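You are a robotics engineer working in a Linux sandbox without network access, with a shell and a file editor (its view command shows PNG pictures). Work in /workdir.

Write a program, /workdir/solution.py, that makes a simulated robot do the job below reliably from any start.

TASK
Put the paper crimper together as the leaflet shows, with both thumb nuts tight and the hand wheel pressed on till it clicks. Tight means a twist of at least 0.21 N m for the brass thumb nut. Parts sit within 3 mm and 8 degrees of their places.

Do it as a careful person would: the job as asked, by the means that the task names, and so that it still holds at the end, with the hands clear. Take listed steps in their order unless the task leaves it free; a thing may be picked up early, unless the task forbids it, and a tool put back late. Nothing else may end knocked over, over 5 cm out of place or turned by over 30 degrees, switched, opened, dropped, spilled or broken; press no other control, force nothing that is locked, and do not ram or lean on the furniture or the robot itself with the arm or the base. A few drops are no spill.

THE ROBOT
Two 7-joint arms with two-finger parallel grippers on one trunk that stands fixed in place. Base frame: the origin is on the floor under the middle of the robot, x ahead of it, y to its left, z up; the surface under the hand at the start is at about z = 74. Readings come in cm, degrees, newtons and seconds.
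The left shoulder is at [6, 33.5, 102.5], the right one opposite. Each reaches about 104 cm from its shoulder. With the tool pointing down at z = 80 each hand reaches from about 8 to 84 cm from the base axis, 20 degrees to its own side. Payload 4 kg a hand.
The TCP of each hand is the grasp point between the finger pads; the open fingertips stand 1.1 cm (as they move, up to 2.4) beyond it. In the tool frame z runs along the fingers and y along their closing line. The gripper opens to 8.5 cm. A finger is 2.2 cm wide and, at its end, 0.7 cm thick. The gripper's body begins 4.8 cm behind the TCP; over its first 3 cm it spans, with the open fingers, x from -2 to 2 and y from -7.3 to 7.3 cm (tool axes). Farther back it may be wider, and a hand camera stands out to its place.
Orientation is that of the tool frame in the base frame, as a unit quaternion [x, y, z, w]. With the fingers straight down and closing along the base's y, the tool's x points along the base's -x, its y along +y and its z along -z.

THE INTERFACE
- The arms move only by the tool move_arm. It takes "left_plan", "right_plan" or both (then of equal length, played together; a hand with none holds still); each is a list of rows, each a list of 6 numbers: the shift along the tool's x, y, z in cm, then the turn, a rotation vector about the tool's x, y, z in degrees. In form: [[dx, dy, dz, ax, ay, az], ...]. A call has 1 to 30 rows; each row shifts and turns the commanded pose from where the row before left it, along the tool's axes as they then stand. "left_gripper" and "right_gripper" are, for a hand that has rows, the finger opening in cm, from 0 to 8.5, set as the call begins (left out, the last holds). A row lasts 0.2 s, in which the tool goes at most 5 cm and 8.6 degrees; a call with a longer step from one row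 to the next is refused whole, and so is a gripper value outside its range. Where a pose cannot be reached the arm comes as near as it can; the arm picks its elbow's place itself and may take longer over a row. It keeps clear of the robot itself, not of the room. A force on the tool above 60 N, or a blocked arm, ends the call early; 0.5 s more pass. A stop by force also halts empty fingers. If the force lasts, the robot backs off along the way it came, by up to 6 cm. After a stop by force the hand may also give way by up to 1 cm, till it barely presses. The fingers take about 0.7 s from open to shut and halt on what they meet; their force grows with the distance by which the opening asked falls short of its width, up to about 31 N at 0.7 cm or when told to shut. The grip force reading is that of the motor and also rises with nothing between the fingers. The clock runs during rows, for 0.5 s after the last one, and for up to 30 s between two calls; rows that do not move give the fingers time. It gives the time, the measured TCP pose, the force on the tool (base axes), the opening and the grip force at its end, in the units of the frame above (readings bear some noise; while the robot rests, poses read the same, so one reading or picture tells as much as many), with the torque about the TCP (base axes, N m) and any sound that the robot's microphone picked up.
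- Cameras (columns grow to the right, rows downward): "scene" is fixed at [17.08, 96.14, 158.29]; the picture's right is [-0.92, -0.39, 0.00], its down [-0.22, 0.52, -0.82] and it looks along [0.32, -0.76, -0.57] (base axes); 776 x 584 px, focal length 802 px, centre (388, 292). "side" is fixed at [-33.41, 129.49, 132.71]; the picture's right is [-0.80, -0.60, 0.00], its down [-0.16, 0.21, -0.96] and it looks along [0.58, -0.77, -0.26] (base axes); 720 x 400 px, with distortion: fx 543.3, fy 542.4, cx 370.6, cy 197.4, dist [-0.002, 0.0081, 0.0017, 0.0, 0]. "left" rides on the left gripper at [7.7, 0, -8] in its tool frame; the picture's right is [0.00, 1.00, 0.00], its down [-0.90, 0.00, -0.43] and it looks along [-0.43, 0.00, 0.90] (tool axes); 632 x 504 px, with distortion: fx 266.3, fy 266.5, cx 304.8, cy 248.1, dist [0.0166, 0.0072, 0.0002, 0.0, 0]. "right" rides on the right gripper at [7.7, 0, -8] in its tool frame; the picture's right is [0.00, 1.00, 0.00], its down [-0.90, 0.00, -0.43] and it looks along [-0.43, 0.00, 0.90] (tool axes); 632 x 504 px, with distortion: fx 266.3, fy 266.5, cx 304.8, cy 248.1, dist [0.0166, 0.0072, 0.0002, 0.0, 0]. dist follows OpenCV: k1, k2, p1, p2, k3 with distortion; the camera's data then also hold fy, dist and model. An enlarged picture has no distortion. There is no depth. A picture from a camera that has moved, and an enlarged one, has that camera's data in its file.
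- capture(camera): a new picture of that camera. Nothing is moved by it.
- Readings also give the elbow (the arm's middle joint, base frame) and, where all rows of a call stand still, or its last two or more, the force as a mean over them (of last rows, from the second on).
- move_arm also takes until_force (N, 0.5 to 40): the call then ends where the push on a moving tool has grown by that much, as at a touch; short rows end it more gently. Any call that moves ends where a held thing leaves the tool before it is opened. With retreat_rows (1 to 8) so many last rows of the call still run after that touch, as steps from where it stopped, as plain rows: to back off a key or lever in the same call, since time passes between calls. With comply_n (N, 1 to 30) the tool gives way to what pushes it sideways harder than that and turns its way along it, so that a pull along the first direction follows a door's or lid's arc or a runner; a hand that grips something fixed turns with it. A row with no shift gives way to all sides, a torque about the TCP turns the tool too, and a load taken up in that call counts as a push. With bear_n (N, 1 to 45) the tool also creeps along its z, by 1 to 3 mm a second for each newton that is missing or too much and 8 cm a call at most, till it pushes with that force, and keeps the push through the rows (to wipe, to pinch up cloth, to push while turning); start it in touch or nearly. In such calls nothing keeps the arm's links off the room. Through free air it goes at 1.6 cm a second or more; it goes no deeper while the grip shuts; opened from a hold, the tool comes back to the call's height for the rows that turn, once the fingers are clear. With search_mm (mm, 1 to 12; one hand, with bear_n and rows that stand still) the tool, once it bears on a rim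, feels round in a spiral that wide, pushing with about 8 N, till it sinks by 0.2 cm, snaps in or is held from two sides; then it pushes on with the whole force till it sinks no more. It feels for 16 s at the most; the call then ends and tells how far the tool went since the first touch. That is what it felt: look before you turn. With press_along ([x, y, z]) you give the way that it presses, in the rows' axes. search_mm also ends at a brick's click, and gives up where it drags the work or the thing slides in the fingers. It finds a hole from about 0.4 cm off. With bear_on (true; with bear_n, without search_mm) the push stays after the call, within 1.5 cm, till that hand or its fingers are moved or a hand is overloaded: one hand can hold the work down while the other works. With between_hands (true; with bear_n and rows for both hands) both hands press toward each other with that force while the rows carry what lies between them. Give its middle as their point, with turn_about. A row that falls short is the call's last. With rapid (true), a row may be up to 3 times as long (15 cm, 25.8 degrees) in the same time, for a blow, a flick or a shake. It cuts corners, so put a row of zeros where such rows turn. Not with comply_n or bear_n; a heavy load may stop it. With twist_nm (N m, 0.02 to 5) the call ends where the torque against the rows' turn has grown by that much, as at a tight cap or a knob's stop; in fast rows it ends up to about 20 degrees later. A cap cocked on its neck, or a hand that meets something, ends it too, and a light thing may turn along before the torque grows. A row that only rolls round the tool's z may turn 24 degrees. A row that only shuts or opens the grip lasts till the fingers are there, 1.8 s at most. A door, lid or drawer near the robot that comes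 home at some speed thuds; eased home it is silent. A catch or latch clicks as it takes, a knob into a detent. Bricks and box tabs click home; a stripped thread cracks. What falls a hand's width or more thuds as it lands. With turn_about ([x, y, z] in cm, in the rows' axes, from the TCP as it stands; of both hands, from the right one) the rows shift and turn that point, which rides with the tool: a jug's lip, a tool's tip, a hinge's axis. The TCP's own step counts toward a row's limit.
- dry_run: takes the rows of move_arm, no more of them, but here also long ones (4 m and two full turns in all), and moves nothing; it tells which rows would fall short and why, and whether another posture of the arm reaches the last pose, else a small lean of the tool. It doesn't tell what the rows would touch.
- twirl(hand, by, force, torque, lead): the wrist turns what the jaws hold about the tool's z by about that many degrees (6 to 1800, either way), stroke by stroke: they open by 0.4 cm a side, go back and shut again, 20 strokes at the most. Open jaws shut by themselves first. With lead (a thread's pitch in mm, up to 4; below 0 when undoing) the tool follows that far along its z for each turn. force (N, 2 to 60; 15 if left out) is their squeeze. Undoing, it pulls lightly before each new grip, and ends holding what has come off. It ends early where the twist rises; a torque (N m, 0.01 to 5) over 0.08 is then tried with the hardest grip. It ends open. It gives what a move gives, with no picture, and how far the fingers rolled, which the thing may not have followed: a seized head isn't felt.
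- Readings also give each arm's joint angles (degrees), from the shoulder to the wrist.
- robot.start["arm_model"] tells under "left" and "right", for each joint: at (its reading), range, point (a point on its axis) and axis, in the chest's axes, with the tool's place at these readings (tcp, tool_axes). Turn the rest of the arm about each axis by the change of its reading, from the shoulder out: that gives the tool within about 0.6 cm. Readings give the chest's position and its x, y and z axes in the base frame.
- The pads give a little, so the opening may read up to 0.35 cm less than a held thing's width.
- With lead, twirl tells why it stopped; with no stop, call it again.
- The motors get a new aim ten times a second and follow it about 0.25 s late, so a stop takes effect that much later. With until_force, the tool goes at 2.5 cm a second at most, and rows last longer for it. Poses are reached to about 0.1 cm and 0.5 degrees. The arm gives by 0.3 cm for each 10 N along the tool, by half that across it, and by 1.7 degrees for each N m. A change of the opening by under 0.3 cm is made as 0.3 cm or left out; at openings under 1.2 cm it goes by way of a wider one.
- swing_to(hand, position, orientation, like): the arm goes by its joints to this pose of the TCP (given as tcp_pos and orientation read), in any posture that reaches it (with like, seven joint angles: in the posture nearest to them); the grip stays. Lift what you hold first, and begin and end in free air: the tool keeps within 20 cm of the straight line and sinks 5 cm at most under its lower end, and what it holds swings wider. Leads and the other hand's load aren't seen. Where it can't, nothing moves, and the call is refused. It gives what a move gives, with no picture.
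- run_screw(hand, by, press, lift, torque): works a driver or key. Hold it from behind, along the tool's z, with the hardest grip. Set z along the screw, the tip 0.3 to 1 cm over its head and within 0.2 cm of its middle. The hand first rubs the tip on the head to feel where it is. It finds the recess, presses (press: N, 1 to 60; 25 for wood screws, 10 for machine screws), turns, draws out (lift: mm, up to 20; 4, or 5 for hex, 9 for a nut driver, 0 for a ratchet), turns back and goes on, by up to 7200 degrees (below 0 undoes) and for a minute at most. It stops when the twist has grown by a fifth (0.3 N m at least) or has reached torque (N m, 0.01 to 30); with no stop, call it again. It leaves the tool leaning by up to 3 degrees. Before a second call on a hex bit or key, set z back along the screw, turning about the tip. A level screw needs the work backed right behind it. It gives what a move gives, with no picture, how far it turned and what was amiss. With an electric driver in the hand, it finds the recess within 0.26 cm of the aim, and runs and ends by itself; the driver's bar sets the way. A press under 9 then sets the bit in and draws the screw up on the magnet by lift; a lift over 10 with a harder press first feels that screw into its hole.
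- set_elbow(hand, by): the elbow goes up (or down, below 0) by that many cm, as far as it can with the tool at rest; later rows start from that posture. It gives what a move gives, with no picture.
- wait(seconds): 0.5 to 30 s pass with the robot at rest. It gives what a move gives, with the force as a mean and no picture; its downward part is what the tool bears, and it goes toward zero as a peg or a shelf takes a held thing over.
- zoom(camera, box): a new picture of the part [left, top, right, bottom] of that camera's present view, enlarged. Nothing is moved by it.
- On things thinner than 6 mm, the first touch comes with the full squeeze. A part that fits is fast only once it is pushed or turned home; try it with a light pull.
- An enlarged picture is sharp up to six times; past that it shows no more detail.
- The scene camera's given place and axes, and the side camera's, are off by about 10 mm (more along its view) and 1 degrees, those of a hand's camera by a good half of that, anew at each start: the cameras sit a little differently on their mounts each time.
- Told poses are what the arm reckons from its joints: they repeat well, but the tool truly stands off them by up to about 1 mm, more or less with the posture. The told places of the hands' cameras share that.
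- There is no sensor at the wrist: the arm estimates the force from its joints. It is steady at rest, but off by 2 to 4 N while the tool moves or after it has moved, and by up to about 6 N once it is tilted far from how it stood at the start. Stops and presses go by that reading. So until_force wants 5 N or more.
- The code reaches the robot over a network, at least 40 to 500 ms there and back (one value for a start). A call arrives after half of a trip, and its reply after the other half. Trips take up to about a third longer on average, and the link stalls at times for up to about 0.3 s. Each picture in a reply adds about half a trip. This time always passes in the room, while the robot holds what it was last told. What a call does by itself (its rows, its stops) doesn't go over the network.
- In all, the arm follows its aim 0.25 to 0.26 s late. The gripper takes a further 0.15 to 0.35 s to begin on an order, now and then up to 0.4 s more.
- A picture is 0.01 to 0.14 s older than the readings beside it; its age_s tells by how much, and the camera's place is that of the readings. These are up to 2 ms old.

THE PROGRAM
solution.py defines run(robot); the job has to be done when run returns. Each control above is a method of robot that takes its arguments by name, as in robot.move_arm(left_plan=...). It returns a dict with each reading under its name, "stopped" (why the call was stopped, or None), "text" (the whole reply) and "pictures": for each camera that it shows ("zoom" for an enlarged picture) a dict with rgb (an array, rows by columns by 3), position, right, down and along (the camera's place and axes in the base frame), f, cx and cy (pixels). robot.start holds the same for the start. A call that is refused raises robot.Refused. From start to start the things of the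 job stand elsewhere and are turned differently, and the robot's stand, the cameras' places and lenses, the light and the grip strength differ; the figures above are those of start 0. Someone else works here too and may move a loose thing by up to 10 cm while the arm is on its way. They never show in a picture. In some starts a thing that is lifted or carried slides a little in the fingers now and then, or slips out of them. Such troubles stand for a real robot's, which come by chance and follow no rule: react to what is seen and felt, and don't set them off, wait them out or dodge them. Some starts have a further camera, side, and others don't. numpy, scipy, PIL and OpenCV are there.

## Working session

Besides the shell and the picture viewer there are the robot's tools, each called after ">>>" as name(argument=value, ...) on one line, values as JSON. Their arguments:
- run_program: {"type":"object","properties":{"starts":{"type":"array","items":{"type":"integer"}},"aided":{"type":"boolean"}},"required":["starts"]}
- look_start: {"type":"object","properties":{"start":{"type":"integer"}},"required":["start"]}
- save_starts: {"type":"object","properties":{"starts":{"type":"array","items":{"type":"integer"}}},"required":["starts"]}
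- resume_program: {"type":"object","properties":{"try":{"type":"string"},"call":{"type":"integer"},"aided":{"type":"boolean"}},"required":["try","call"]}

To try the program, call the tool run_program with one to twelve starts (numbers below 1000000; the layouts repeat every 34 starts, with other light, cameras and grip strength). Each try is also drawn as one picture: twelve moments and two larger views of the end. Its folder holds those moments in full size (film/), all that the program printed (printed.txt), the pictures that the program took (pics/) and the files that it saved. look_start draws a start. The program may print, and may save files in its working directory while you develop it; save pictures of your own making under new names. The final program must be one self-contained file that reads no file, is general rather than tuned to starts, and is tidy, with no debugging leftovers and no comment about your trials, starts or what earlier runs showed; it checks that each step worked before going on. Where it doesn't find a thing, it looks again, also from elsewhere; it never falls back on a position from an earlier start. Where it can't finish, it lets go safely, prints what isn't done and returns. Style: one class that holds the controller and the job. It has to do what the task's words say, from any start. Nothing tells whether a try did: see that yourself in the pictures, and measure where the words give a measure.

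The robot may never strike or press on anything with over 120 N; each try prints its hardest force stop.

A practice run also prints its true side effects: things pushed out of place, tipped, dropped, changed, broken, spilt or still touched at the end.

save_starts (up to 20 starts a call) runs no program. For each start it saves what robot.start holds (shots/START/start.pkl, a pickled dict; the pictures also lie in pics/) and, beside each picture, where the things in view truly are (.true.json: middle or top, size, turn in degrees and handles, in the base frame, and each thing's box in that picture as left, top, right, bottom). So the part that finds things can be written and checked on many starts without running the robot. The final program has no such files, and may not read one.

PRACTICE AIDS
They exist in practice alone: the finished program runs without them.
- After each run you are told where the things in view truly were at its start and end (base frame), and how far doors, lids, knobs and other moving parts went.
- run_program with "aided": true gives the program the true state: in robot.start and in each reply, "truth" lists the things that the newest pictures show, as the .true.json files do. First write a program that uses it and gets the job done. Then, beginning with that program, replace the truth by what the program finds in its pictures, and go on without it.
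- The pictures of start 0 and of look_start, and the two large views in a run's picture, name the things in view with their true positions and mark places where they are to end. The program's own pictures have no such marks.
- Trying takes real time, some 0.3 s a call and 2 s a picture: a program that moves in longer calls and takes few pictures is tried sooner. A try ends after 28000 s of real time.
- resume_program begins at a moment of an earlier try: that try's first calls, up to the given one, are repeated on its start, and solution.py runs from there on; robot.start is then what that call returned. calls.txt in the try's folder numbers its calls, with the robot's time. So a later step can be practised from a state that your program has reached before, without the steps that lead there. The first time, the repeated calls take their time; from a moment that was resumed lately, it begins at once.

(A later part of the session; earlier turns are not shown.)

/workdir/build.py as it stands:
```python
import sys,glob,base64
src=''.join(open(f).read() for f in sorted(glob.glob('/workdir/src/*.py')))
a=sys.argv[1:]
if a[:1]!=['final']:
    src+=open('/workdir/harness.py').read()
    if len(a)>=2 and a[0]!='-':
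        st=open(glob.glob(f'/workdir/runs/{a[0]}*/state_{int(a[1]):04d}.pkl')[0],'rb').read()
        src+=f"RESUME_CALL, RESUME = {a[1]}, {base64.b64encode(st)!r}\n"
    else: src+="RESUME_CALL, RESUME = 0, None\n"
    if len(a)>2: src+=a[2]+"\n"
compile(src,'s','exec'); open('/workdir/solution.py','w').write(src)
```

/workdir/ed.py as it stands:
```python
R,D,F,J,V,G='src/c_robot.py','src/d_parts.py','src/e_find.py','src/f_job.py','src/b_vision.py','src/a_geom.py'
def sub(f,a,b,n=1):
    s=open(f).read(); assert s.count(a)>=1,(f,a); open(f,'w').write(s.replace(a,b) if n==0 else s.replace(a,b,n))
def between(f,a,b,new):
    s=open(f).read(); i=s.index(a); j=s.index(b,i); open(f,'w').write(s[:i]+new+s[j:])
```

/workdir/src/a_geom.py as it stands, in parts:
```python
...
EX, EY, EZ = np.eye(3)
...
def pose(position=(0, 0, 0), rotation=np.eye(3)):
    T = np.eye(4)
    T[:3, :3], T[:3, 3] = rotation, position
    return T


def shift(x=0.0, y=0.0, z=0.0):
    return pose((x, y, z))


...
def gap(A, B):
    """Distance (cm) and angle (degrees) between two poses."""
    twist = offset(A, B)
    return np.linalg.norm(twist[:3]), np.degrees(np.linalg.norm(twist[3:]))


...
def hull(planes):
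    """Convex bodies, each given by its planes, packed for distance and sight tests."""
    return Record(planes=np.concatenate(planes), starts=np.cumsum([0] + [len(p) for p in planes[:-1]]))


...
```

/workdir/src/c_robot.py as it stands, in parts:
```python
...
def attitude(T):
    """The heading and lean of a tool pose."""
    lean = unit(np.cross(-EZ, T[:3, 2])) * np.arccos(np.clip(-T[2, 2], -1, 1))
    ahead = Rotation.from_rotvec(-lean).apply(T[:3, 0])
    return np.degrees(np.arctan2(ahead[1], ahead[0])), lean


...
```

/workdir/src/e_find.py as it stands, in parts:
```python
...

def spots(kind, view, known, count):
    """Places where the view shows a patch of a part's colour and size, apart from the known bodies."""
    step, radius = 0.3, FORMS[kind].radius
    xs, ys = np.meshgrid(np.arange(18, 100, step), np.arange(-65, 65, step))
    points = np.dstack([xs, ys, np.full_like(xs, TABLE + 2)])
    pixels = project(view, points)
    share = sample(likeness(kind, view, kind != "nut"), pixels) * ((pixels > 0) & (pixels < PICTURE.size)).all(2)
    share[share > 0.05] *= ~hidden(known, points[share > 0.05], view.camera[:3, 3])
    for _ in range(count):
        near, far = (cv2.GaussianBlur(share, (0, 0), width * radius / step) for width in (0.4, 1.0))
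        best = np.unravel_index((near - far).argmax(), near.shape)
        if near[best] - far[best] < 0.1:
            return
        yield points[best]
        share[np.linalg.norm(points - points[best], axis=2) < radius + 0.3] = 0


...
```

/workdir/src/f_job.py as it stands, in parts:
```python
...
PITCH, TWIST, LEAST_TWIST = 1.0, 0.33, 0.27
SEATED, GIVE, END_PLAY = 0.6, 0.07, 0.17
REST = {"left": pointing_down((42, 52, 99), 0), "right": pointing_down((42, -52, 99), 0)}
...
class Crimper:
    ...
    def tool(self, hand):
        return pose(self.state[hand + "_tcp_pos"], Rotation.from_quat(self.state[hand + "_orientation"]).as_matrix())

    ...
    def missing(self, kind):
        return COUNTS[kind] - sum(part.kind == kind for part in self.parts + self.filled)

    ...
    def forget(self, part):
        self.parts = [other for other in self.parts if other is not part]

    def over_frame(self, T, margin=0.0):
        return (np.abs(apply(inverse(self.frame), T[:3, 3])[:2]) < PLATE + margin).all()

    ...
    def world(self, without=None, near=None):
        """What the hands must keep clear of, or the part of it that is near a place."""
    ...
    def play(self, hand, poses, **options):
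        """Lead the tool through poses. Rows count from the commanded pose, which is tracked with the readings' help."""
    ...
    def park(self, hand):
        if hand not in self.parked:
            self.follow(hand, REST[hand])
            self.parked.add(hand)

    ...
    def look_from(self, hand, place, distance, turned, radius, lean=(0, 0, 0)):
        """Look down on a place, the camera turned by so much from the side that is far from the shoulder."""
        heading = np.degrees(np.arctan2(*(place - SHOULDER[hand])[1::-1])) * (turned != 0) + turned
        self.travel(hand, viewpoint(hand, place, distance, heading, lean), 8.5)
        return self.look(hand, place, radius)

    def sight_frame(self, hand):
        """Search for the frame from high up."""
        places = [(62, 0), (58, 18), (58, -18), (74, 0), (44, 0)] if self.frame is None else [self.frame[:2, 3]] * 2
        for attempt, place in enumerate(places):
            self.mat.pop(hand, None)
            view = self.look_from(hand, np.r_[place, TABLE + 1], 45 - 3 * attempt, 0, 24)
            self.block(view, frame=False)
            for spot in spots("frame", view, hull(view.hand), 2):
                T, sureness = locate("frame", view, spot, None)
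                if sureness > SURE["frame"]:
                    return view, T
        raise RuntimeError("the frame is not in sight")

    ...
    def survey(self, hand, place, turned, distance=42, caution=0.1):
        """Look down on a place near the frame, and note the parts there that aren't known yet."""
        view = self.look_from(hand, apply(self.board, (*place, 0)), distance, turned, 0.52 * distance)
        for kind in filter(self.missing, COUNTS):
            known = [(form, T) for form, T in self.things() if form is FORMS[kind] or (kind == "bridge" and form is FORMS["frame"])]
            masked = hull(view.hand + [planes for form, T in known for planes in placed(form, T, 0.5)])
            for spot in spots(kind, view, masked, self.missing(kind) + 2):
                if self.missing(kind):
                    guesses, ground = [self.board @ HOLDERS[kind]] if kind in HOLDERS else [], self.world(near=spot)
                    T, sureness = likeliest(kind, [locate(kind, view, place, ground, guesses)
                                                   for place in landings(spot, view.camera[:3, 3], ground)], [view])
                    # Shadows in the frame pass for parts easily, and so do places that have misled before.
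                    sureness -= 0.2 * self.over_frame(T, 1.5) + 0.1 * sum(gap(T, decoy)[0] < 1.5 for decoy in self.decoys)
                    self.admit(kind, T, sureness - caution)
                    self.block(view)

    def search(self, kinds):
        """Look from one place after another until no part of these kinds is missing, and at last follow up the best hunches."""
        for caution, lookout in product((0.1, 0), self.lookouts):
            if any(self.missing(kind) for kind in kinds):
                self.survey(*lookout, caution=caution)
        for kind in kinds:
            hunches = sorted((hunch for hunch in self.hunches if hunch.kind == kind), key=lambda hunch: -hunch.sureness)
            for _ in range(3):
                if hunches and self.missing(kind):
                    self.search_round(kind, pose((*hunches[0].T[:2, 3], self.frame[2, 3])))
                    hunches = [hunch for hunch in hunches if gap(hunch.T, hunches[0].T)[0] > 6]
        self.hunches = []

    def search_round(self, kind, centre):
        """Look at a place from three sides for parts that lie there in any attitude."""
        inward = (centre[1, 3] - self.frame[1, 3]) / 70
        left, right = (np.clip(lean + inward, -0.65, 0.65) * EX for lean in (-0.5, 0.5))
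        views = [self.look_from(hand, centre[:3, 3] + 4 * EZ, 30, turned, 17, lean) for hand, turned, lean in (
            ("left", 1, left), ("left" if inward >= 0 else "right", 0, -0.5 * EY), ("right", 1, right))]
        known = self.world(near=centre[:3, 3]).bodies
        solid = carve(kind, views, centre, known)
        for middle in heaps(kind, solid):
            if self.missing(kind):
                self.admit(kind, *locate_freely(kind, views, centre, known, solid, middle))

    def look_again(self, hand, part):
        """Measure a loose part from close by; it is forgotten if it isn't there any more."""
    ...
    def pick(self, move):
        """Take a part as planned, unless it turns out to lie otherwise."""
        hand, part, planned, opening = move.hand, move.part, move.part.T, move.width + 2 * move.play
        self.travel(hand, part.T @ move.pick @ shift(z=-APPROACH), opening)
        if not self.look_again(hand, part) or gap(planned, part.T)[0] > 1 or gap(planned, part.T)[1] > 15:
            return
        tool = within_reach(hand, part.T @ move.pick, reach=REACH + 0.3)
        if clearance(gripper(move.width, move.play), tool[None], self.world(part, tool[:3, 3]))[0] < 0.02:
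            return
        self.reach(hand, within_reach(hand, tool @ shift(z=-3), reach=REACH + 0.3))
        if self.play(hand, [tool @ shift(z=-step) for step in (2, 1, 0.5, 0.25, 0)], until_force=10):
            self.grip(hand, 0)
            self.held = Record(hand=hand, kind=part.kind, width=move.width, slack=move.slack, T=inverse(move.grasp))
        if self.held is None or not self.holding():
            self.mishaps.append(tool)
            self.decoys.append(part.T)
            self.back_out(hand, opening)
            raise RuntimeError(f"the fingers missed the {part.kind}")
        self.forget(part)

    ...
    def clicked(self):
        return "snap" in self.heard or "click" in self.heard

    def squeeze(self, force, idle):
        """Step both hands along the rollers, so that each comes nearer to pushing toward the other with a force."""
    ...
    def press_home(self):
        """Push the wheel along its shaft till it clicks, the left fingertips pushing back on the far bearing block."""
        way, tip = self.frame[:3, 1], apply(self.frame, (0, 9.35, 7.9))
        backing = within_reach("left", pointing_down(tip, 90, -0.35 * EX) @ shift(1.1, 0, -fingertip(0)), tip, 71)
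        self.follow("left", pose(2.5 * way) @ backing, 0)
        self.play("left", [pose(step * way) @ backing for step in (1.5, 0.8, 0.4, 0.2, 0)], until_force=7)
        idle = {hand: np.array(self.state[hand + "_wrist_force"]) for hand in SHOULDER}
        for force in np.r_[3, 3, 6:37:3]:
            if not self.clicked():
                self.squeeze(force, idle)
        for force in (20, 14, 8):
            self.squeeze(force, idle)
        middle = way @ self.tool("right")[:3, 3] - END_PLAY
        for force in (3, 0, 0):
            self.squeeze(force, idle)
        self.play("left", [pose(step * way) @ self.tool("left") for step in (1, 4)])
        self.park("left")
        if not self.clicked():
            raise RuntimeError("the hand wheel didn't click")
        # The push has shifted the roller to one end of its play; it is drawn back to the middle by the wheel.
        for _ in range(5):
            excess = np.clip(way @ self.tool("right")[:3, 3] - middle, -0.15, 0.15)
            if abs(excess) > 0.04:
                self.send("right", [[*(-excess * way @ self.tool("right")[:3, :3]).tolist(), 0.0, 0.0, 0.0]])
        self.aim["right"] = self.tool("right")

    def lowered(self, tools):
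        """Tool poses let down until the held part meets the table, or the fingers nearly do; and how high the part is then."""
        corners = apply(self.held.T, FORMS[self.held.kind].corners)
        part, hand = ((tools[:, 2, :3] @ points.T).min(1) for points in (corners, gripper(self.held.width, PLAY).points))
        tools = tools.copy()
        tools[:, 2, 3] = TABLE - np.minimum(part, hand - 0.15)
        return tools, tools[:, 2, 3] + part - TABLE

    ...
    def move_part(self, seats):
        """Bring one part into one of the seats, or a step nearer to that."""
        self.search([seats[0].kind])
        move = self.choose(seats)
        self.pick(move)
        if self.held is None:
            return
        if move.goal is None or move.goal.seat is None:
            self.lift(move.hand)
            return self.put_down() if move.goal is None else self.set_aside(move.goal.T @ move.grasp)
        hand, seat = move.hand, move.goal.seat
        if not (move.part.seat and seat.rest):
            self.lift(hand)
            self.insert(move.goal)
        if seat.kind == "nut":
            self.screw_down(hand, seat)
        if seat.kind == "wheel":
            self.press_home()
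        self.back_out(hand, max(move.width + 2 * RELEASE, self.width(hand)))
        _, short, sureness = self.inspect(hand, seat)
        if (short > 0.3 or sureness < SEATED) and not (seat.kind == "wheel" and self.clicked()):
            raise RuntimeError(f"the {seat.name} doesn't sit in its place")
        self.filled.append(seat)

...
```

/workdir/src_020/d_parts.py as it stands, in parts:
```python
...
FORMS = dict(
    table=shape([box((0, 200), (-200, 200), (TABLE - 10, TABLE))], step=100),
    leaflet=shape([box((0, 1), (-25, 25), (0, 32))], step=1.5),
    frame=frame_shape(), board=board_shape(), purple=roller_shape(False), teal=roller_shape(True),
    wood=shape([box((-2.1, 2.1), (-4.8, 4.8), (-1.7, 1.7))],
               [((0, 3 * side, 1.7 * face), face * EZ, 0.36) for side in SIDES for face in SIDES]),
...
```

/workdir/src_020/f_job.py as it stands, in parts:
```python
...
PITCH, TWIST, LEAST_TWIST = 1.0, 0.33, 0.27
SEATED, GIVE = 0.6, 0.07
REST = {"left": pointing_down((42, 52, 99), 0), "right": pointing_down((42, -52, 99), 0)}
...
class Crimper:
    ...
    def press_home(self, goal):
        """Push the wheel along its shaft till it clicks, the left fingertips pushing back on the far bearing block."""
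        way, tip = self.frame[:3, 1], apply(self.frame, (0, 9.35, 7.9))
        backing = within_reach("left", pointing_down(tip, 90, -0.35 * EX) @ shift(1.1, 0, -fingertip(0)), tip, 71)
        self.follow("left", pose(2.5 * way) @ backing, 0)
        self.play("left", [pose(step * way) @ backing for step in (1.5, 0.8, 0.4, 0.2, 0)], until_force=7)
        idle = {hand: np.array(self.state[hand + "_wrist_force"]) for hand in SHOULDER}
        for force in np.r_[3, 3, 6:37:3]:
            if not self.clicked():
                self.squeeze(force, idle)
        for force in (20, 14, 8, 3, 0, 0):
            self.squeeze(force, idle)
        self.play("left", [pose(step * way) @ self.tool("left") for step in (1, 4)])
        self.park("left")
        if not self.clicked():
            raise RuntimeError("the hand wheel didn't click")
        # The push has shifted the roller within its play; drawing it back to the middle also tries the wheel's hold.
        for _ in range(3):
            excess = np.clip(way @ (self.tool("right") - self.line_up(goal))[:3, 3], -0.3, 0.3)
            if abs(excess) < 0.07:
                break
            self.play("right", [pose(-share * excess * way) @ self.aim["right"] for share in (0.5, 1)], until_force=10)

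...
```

View /workdir/v/a.png

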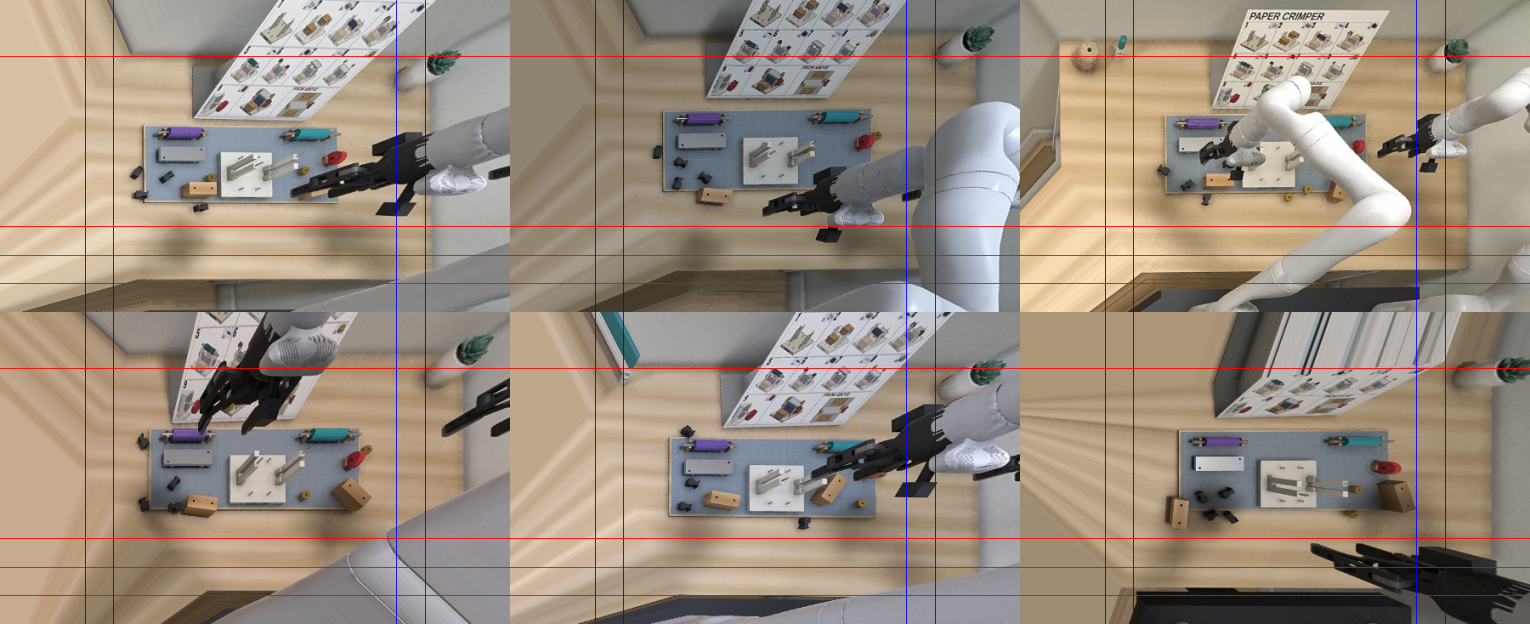

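```bash
cd /workdir && export OMP_NUM_THREADS=1 OPENBLAS_NUM_THREADS=1; python3 - <<'E'
from ed import *
between(F,'def spots(kind, view, known, count):','    points = np.dstack([xs, ys','''def spots(kind, view, centre, known, count):
    """Places on the table round a centre where the view shows a patch of a part's colour and size, apart from the known bodies."""
    step, radius = 0.3, FORMS[kind].radius
    xs, ys = np.meshgrid(centre[0] + np.arange(-33, 35, step), centre[1] + np.arange(-60, 60, step))
''')
sub(J,'spots("frame", view, hull(view.hand), 2)','spots("frame", view, place, hull(view.hand), 2)')
sub(J,'spots(kind, view, masked, self.missing(kind) + 2)','spots(kind, view, self.board[:2, 3], masked, self.missing(kind) + 2)')
between(J,'    def search(self, kinds):','        known = self.world(near=centre','''    def search(self, kinds):
        """Look from one place after another until no part of these kinds is missing; at first only clear finds count."""
        self.hunches = []
        for caution, lookout in product((0.1, 0), self.lookouts):
            if any(self.missing(kind) for kind in kinds):
                self.survey(*lookout, caution=caution)

    def follow_hunches(self, kind):
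        """While no loose part of a kind is known, take a closer look at the places where one seemed most likely."""
        hunches = sorted((hunch for hunch in self.hunches if hunch.kind == kind), key=lambda hunch: -hunch.sureness)
        for _ in range(4):
            if hunches and all(part.kind != kind for part in self.parts):
                self.decoys.append(hunches[0].T)
                self.search_round(kind, hunches[0].T)
                hunches = [hunch for hunch in hunches if gap(hunch.T, hunches[0].T)[0] > 6]

    def search_round(self, kind, T):
        """Look from three sides for parts that lie near a pose, in any attitude."""
        centre, inward = shift(*(T - self.frame)[:2, 3]) @ self.frame, (T - self.frame)[1, 3] / 70
        left, right = (np.clip(lean + inward, -0.65, 0.65) * EX for lean in (-0.5, 0.5))
        views = [self.look_from(hand, centre[:3, 3] + 4 * EZ, 30, turned, 17, lean) for hand, turned, lean in (
            ("left", 1, left), ("left" if inward >= 0 else "right", 0, (-0.5 if T[0, 3] > 46 else 0.3) * EY), ("right", 1, right))]
''')
sub(J,'''        self.search([seats[0].kind])
        move =''','''        self.search([seats[0].kind])
        self.follow_hunches(seats[0].kind)
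        move =''')
sub(J,'''        if not self.look_again(hand, part) or gap(planned, part.T)[0] > 1 or gap(planned, part.T)[1] > 15:
            return
''','''        if not self.look_again(hand, part):
            return
        if gap(planned, part.T)[0] > 1 or gap(planned, part.T)[1] > 15:
            self.decoys.append(planned)
            if self.misleads(planned) > 1:
                self.forget(part)
                self.search_round(part.kind, planned)
            return
''')
sub(J,'0.1 * sum(gap(T, decoy)[0] < 1.5 for decoy in self.decoys)','0.1 * self.misleads(T)')
sub(J,'''    def over_frame(self''','''    def misleads(self, T):
        """How often what was seen at a place has proved wrong."""
        return sum(gap(T, decoy)[0] < 1.5 for decoy in self.decoys)

    def over_frame(self''')
between(J,'        for force in (20, 14, 8):','    def lowered(self','''        for force in (20, 14, 8, 3, 0, 0):
            self.squeeze(force, idle)
        self.play("left", [pose(step * way) @ self.tool("left") for step in (1, 4)])
        self.park("left")
        if not self.clicked():
            raise RuntimeError("the hand wheel didn't click")

''')
sub(J,'SEATED, GIVE, END_PLAY = 0.6, 0.07, 0.17','SEATED, GIVE = 0.6, 0.07')
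E
python3 build.py - - 'DROP, FAST = 0, True
_slopes = slopes
def slopes(*a): return _slopes(*a)[:1]'
```

```text
(no output)
```

>>> run_program(starts=[120,114,115,116,107,118])

```text
start 120: the program ran to its end; ended at 1280 s after 516 calls; force stops 0; side effects: none; picture: runs/025_start120/film.png
truly, at the start (base frame, cm): wooden feed block middle [49.8, 35.6, 76.3], turned 176.0 degrees; wooden feed block middle [55.5, -36.3, 76.6], turned 18.0 degrees; purple crimping roller middle [73.8, 22.0, 76.7], turned -3.0 degrees; teal crimping roller middle [73.8, -25.1, 76.7], turned 2.0 degrees; bearing block middle [47.9, 17.2, 75.3], turned 46.0 degrees; bearing block middle [55.0, 27.6, 75.9], turned -149.0 degrees; bearing block middle [48.7, 23.9, 75.5], turned 130.0 degrees; bearing block middle [56.4, 19.1, 75.9], turned 123.0 degrees; crimper bridge middle [66.5, 22.0, 76.3], turned -90.0 degrees; brass thumb nut middle [48.9, -24.5, 74.9], turned -139.0 degrees; brass thumb nut middle [57.5, -24.8, 75.6], turned -47.0 degrees; red hand wheel middle [65.0, -32.4, 77.1], turned 0.0 degrees; crimper frame middle [59.5, -1.5, 80.4], turned -90.0 degrees; crimper project board middle [64.0, -1.5, 75.7], turned -90.0 degrees
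truly, at the end (base frame, cm): wooden feed block middle [54.1, -1.5, 78.0], turned 90.0 degrees; wooden feed block middle [65.0, -1.4, 78.0], turned 90.0 degrees; purple crimping roller middle [59.5, -1.5, 78.3], turned 166.0 degrees; teal crimping roller middle [59.5, -2.5, 81.4], turned 178.0 degrees; bearing block middle [59.5, -8.9, 82.9], turned -90.0 degrees; bearing block middle [59.5, -8.9, 79.8], turned -90.0 degrees; bearing block middle [59.6, 5.8, 82.9], turned 90.0 degrees; bearing block middle [59.6, 5.9, 79.8], turned 90.0 degrees; crimper bridge middle [59.6, -1.5, 84.4], turned 90.0 degrees; brass thumb nut middle [58.0, 5.2, 86.1], turned -106.0 degrees; brass thumb nut middle [61.0, -8.2, 86.1], turned 75.0 degrees; red hand wheel middle [59.5, -11.7, 81.4], turned 0.0 degrees
The crimper is put together.
calls 516 clock 1279.8 done 12

start 114: the program ran to its end; ended at 906 s after 366 calls; force stops 0; side effects: none; picture: runs/025_start114/film.png
truly, at the start (base frame, cm): wooden feed block middle [49.7, 17.8, 76.6], turned -99.0 degrees; wooden feed block middle [53.7, -18.5, 76.6], turned -35.0 degrees; purple crimping roller middle [68.8, 22.0, 76.7], turned -5.0 degrees; teal crimping roller middle [68.8, -25.1, 76.7], turned 1.0 degrees; bearing block middle [47.8, 29.9, 75.9], turned 80.0 degrees; bearing block middle [74.3, 28.5, 75.5], turned 34.0 degrees; bearing block middle [56.0, 27.2, 75.9], turned 73.0 degrees; bearing block middle [42.9, -12.1, 75.0], turned -10.0 degrees; crimper bridge middle [61.5, 22.0, 76.3], turned -90.0 degrees; brass thumb nut middle [49.5, -30.4, 75.6], turned -166.0 degrees; brass thumb nut middle [60.7, -38.8, 74.9], turned 28.0 degrees; red hand wheel middle [60.0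, -32.4, 77.1], turned 0.0 degrees; crimper frame middle [54.5, -1.5, 80.4], turned -90.0 degrees; crimper project board middle [59.0, -1.5, 75.7], turned -90.0 degrees; crimper leaflet middle [86.9, -5.0, 87.3], turned -88.0 degrees
truly, at the end (base frame, cm): wooden feed block middle [60.0, -1.6, 78.0], turned 90.0 degrees; wooden feed block middle [49.0, -1.4, 78.0], turned 90.0 degrees; purple crimping roller middle [54.5, -1.5, 78.3], turned 3.0 degrees; teal crimping roller middle [54.5, -2.6, 81.4], turned 8.0 degrees; bearing block middle [54.5, -8.9, 79.8], turned -90.0 degrees; bearing block middle [54.5, 5.8, 82.9], turned 90.0 degrees; bearing block middle [54.6, 5.9, 79.8], turned 90.0 degrees; bearing block middle [54.5, -8.9, 82.9], turned -90.0 degrees; crimper bridge middle [54.6, -1.6, 84.4], turned 90.0 degrees; brass thumb nut middle [56.0, -8.2, 86.1], turned -105.0 degrees; brass thumb nut middle [53.0, 5.2, 86.1], turned 74.0 degrees; red hand wheel middle [54.5, -11.8, 81.4], turned 0.0 degrees
The crimper is put together.
calls 366 clock 906.0 done 12

start 115: the program ran to its end; ended at 1771 s after 661 calls; force stops 0; side effects: none; picture: runs/025_start115/film.png
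truly, at the start (base frame, cm): wooden feed block middle [54.6, 13.7, 76.6], turned 16.0 degrees; wooden feed block middle [56.2, -23.0, 76.6], turned -166.0 degrees; purple crimping roller middle [78.8, 22.0, 76.7], turned -1.0 degrees; teal crimping roller middle [78.8, -25.1, 76.7], turned 4.0 degrees; bearing block middle [67.9, 36.7, 75.1], turned 12.0 degrees; bearing block middle [57.2, 35.3, 75.6], turned 68.0 degrees; bearing block middle [64.0, 17.7, 75.9], turned 105.0 degrees; bearing block middle [64.8, 12.4, 75.9], turned -90.0 degrees; crimper bridge middle [71.5, 22.0, 76.3], turned -90.0 degrees; brass thumb nut middle [72.4, -24.6, 75.6], turned 26.0 degrees; brass thumb nut middle [61.5, -30.0, 75.6], turned -4.0 degrees; red hand wheel middle [70.0, -32.4, 77.1], turned 0.0 degrees; crimper frame middle [64.5, -1.5, 80.4], turned -90.0 degrees
truly, at the end (base frame, cm): wooden feed block middle [70.0, -1.5, 78.0], turned -90.0 degrees; wooden feed block middle [59.0, -1.4, 78.0], turned -90.0 degrees; purple crimping roller middle [64.5, -1.5, 78.3], turned 176.0 degrees; teal crimping roller middle [64.5, -2.5, 81.4], turned 177.0 degrees; bearing block middle [64.5, -8.9, 79.8], turned -90.0 degrees; bearing block middle [64.5, -8.9, 82.9], turned -90.0 degrees; bearing block middle [64.6, 5.9, 79.8], turned 90.0 degrees; bearing block middle [64.5, 5.8, 82.9], turned 90.0 degrees; crimper bridge middle [64.5, -1.5, 84.4], turned 90.0 degrees; brass thumb nut middle [66.0, -8.2, 86.1], turned 74.0 degrees; brass thumb nut middle [63.0, 5.2, 86.1], turned 45.0 degrees; red hand wheel middle [64.5, -11.8, 81.4], turned 0.0 degrees
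T: the upper left bearing block won't go in
T: the fingers missed the bearing
The crimper is put together.
calls 661 clock 1770.6 done 12

start 116: the program ran to its end; ended at 1256 s after 432 calls; force stops 0; side effects: none; picture: runs/025_start116/film.png
truly, at the start (base frame, cm): wooden feed block middle [58.8, 20.3, 76.4], turned 28.0 degrees; wooden feed block middle [60.3, -10.0, 76.6], turned -170.0 degrees; purple crimping roller middle [83.8, 27.0, 76.7], turned -5.0 degrees; teal crimping roller middle [83.8, -20.1, 76.7], turned 0.0 degrees; bearing block middle [75.8, 38.7, 75.9], turned 30.0 degrees; bearing block middle [68.6, 19.9, 75.9], turned 163.0 degrees; bearing block middle [69.8, 25.7, 75.9], turned 90.0 degrees; bearing block middle [58.9, 30.4, 75.4], turned 108.0 degrees; crimper bridge middle [76.5, 27.0, 76.3], turned -90.0 degrees; brass thumb nut middle [61.2, -22.1, 75.6], turned -96.0 degrees; brass thumb nut middle [68.6, -34.3, 74.7], turned 142.0 degrees; red hand wheel middle [75.0, -27.4, 77.1], turned 0.0 degrees; crimper frame middle [69.5, 3.5, 80.4], turned -90.0 degrees; crimper project board middle [74.0, 3.5, 75.7], turned -90.0 degrees
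truly, at the end (base frame, cm): wooden feed block middle [75.0, 3.4, 78.0], turned 90.0 degrees; wooden feed block middle [64.1, 3.6, 78.0], turned -90.0 degrees; purple crimping roller middle [69.6, 3.4, 78.3], turned 180.0 degrees; teal crimping roller middle [69.5, 2.4, 81.4], turned 1.0 degrees; bearing block middle [69.5, 10.8, 82.9], turned 90.0 degrees; bearing block middle [69.5, -3.9, 79.8], turned -90.0 degrees; bearing block middle [69.6, 10.9, 79.8], turned 90.0 degrees; bearing block middle [69.5, -3.9, 82.9], turned -90.0 degrees; crimper bridge middle [69.5, 3.5, 84.4], turned -90.0 degrees; brass thumb nut middle [68.0, 10.2, 86.1], turned -165.0 degrees; brass thumb nut middle [71.0, -3.2, 86.1], turned 134.0 degrees; red hand wheel middle [69.5, -6.8, 81.4], turned 0.0 degrees
The crimper is put together.
calls 432 clock 1255.6 done 12

start 107: the program ran to its end; ended at 1285 s after 474 calls; force stops 0; side effects: none; picture: runs/025_start107/film.png
truly, at the start (base frame, cm): wooden feed block middle [49.7, 8.3, 76.6], turned -161.0 degrees; wooden feed block middle [50.4, -24.2, 76.6], turned 28.0 degrees; purple crimping roller middle [73.8, 17.0, 76.7], turned -4.0 degrees; teal crimping roller middle [73.8, -30.1, 76.7], turned 1.0 degrees; bearing block middle [67.7, 30.1, 75.7], turned 93.0 degrees; bearing block middle [59.4, 7.6, 75.9], turned -70.0 degrees; bearing block middle [57.0, 18.5, 75.9], turned -94.0 degrees; bearing block middle [63.1, 32.1, 75.1], turned 170.0 degrees; crimper bridge middle [66.5, 17.0, 76.3], turned -90.0 degrees; brass thumb nut middle [66.5, -32.9, 75.6], turned -18.0 degrees; brass thumb nut middle [48.4, -35.8, 74.7], turned 1.0 degrees; red hand wheel middle [65.0, -37.4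, 77.1], turned 0.0 degrees; crimper frame middle [59.5, -6.5, 80.4], turned -90.0 degrees; crimper project board middle [64.0, -6.5, 75.7], turned -90.0 degrees
truly, at the end (base frame, cm): wooden feed block middle [54.1, -6.5, 78.0], turned -90.0 degrees; wooden feed block middle [65.0, -6.4, 78.0], turned 90.0 degrees; purple crimping roller middle [59.5, -6.5, 78.3], turned 178.0 degrees; teal crimping roller middle [59.5, -7.4, 81.4], turned 178.0 degrees; bearing block middle [59.5, -13.9, 79.8], turned -90.0 degrees; bearing block middle [59.5, -13.8, 82.9], turned -90.0 degrees; bearing block middle [59.5, 0.9, 79.8], turned 90.0 degrees; bearing block middle [59.5, 0.9, 82.9], turned 90.0 degrees; crimper bridge middle [59.6, -6.5, 84.4], turned -90.0 degrees; brass thumb nut middle [58.0, 0.2, 86.1], turned 15.0 degrees; brass thumb nut middle [61.0, -13.2, 86.1], turned 104.0 degrees; red hand wheel middle [59.5, -16.6, 81.4], turned 0.0 degrees
T: the bearing has left the fingers
The crimper is put together.
calls 474 clock 1284.8 done 12

start 118: the program ran to its end; ended at 1183 s after 468 calls; force stops 0; side effects: none; picture: runs/025_start118/film.png
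truly, at the start (base frame, cm): wooden feed block middle [49.4, 25.3, 76.5], turned 144.0 degrees; wooden feed block middle [53.3, -17.2, 76.6], turned -111.0 degrees; purple crimping roller middle [73.8, 27.0, 76.7], turned -1.0 degrees; teal crimping roller middle [73.8, -20.1, 76.7], turned 3.0 degrees; bearing block middle [62.4, 39.3, 75.9], turned -154.0 degrees; bearing block middle [59.3, 32.5, 75.9], turned -139.0 degrees; bearing block middle [59.8, 25.7, 75.9], turned 90.0 degrees; bearing block middle [47.8, 34.3, 75.3], turned -41.0 degrees; crimper bridge middle [66.5, 27.0, 76.3], turned -90.0 degrees; brass thumb nut middle [67.5, -31.9, 75.6], turned 18.0 degrees; brass thumb nut middle [52.2, -28.5, 75.6], turned 135.0 degrees; red hand wheel middle [65.0, -27.4, 77.1], turned 0.0 degrees; crimper frame middle [59.5, 3.5, 80.4], turned -90.0 degrees; crimper project board middle [64.0, 3.5, 75.7], turned -90.0 degrees
truly, at the end (base frame, cm): wooden feed block middle [65.0, 3.6, 78.0], turned -90.0 degrees; wooden feed block middle [54.1, 3.5, 78.0], turned -90.0 degrees; purple crimping roller middle [59.6, 3.5, 78.3], turned 0.0 degrees; teal crimping roller middle [59.5, 2.6, 81.4], turned 1.0 degrees; bearing block middle [59.5, 10.9, 82.9], turned 90.0 degrees; bearing block middle [59.5, -3.8, 79.8], turned -90.0 degrees; bearing block middle [59.6, 10.9, 79.8], turned 90.0 degrees; bearing block middle [59.5, -3.9, 82.9], turned -90.0 degrees; crimper bridge middle [59.6, 3.6, 84.4], turned 90.0 degrees; brass thumb nut middle [58.0, 10.2, 86.1], turned 165.0 degrees; brass thumb nut middle [61.0, -3.2, 86.1], turned -164.0 degrees; red hand wheel middle [59.5, -6.6, 81.4], turned 0.0 degrees
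T: the bearing has left the fingers
The crimper is put together.
calls 468 clock 1183.0 done 12
```

```bash
cd /workdir; grep -v "^survey\|^  #" runs/025_start115/log.txt | grep -B16 -A14 "won't go in" | cut -c1-200; rm -rf src_025; cp -r src src_025; python3 build.py - - "DROP, FAST, LAST = 0.3, True, 6"
```

```text
#427 held bearing moved [-0.11  0.02 -0.08 -0.03  0.03  0.08]
#427 line_up frame [ 0.02  0.08  0.09 -0.08 -0.    0.06] home [ 64.6   -8.86  82.35 179.93   0.04  -0.07] off [-0.15 -0.14  5.91  0.42 -0.04  0.07]
#433 held bearing moved [ 0.08  0.01  0.01  0.01 -0.04 -0.02]
#433 line_up frame [ 0.06  0.1   0.09  0.03 -0.02  0.01] home [  64.55   -8.85   82.35 -179.97   -0.02   -0.14] off [-0.12 -0.05 -0.08  0.32 -0.43  0.14]
#436 inspect lower right bearing block short -0.17 sure 0.85 frame [ 0.07  0.05  0.09 -0.02  0.03  0.01]
#436 CHOOSE teal roller right c0.2 w3.0 pick 68/82/59 l10 put 68/61/73 l0 tcp [-0.    0.    1.47] cam [0. 1.] 0.2s
#438 look_again teal True [ 78.83 -23.99  76.76   0.02   0.01  -0.09] moved [ 0.01  0.06  0.1  -0.57  0.   -0.09]
#444 held teal moved [ 0.03  0.11 -0.04  0.    0.08  0.2 ]
#444 line_up frame [ 0.04  0.06  0.05 -0.08  0.09  0.08] home [  64.43   -1.53   82.86 -179.9     0.19   90.07] off [ 0.09 -0.09  3.97  0.28 -0.02 -0.07]
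#447 held teal moved [ 0.05  0.    0.02  0.   -0.03  0.06]
#447 line_up frame [ 0.06  0.07  0.06 -0.04  0.16  0.14] home [  64.46   -1.57   82.9  -179.82    0.12   90.19] off [-0.03  0.03  0.05  0.04 -0.42 -0.19]
#450 inspect teal roller short 0.01 sure 0.94 frame [ 0.04  0.07  0.07 -0.1   0.1   0.1 ]
#450 CHOOSE upper left bearing block left c0.7 w2.2 pick 51/69/42 l0 put 65/-66/70 l0 tcp [-0.    1.56  2.18] cam [-0. -1.] 1.0s
#453 look_again bearing True [ 57.29  34.59  75.81  -7.9    0.99 159.78] moved [-0.16  0.   -0.04  7.01 -3.79  0.86]
#459 held bearing moved [ 1.5  -0.12 -1.3   0.2  32.29 -0.1 ]
#459 line_up frame [ 0.    0.01  0.04 -0.14 -0.   -0.09] home [ 64.42   7.98  85.31 179.73  32.13 -90.48] off [  0.1   -0.56   2.65 -32.29  -0.15   0.47]
PRINT Looking again, because the upper left bearing block won't go in
#460 held bearing moved [ 0.13 -0.03 -0.27  0.33  2.31  0.18]
#462 held bearing moved [-0.45 -0.03  2.92  0.32 25.49 -0.48]
#466 look_again bearing True [ 46.38  -0.64  75.86 -89.85   0.13   2.19] moved [ -0.2   -1.23   0.18 -64.17  -0.39   1.28]
#469 inspect upper left bearing block short 0.10 sure 0.42 frame [ 0.04 -0.07  0.06 -0.01 -0.05 -0.05]
#473 inspect upper right bearing block short 0.26 sure 0.40 frame [-0.02  0.08  0.04  0.08  0.08  0.16]
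#481 search_frame bearing at [64.48 -1.58] [[-18.1, 0.9, 1.0, -89.8, 0.1, 2.4]] 1s
  found [('bearing', [-18.1, 0.9, 1.0, -89.8, 0.1, 2.4], False), ('bearing', [0.3, 13.8, 1.0, 0.1, 0.1, 179.5], False)]
#485 CHOOSE upper left bearing block left c1.1 w2.2 pick 63/110/60 l0 put 66/-66/71 l0 tcp [-0.    1.56  2.53] cam [-0. -1.] 2.6s
#487 look_again bearing True [ 64.85  12.12  75.83  -0.32  -0.4  179.63] moved [-0.   -0.1  -0.02  0.48  0.49  0.29]
#494 held bearing moved [ 0.13 -0.05 -0.06 -0.09  0.13  0.06]
#494 line_up frame [ 0.03 -0.01  0.06 -0.11  0.03 -0.07] home [  64.51    7.52   85.43 -179.95   -0.01  -90.22] off [-0.   -0.13  2.87  0.01 -0.11  0.06]
#497 held bearing moved [-0.03  0.02 -0.02 -0.1   0.04  0.05]
#497 line_up frame [ 0.01  0.01  0.11 -0.12  0.03 -0.05] home [  64.5     7.51   85.47 -179.85    0.02  -90.15] off [ 0.03  0.01 -0.03 -0.1  -0.09 -0.01]
#500 inspect upper left bearing block short -0.03 sure 1.12 frame [ 0.01 -0.03  0.07 -0.12  0.07 -0.05]
```

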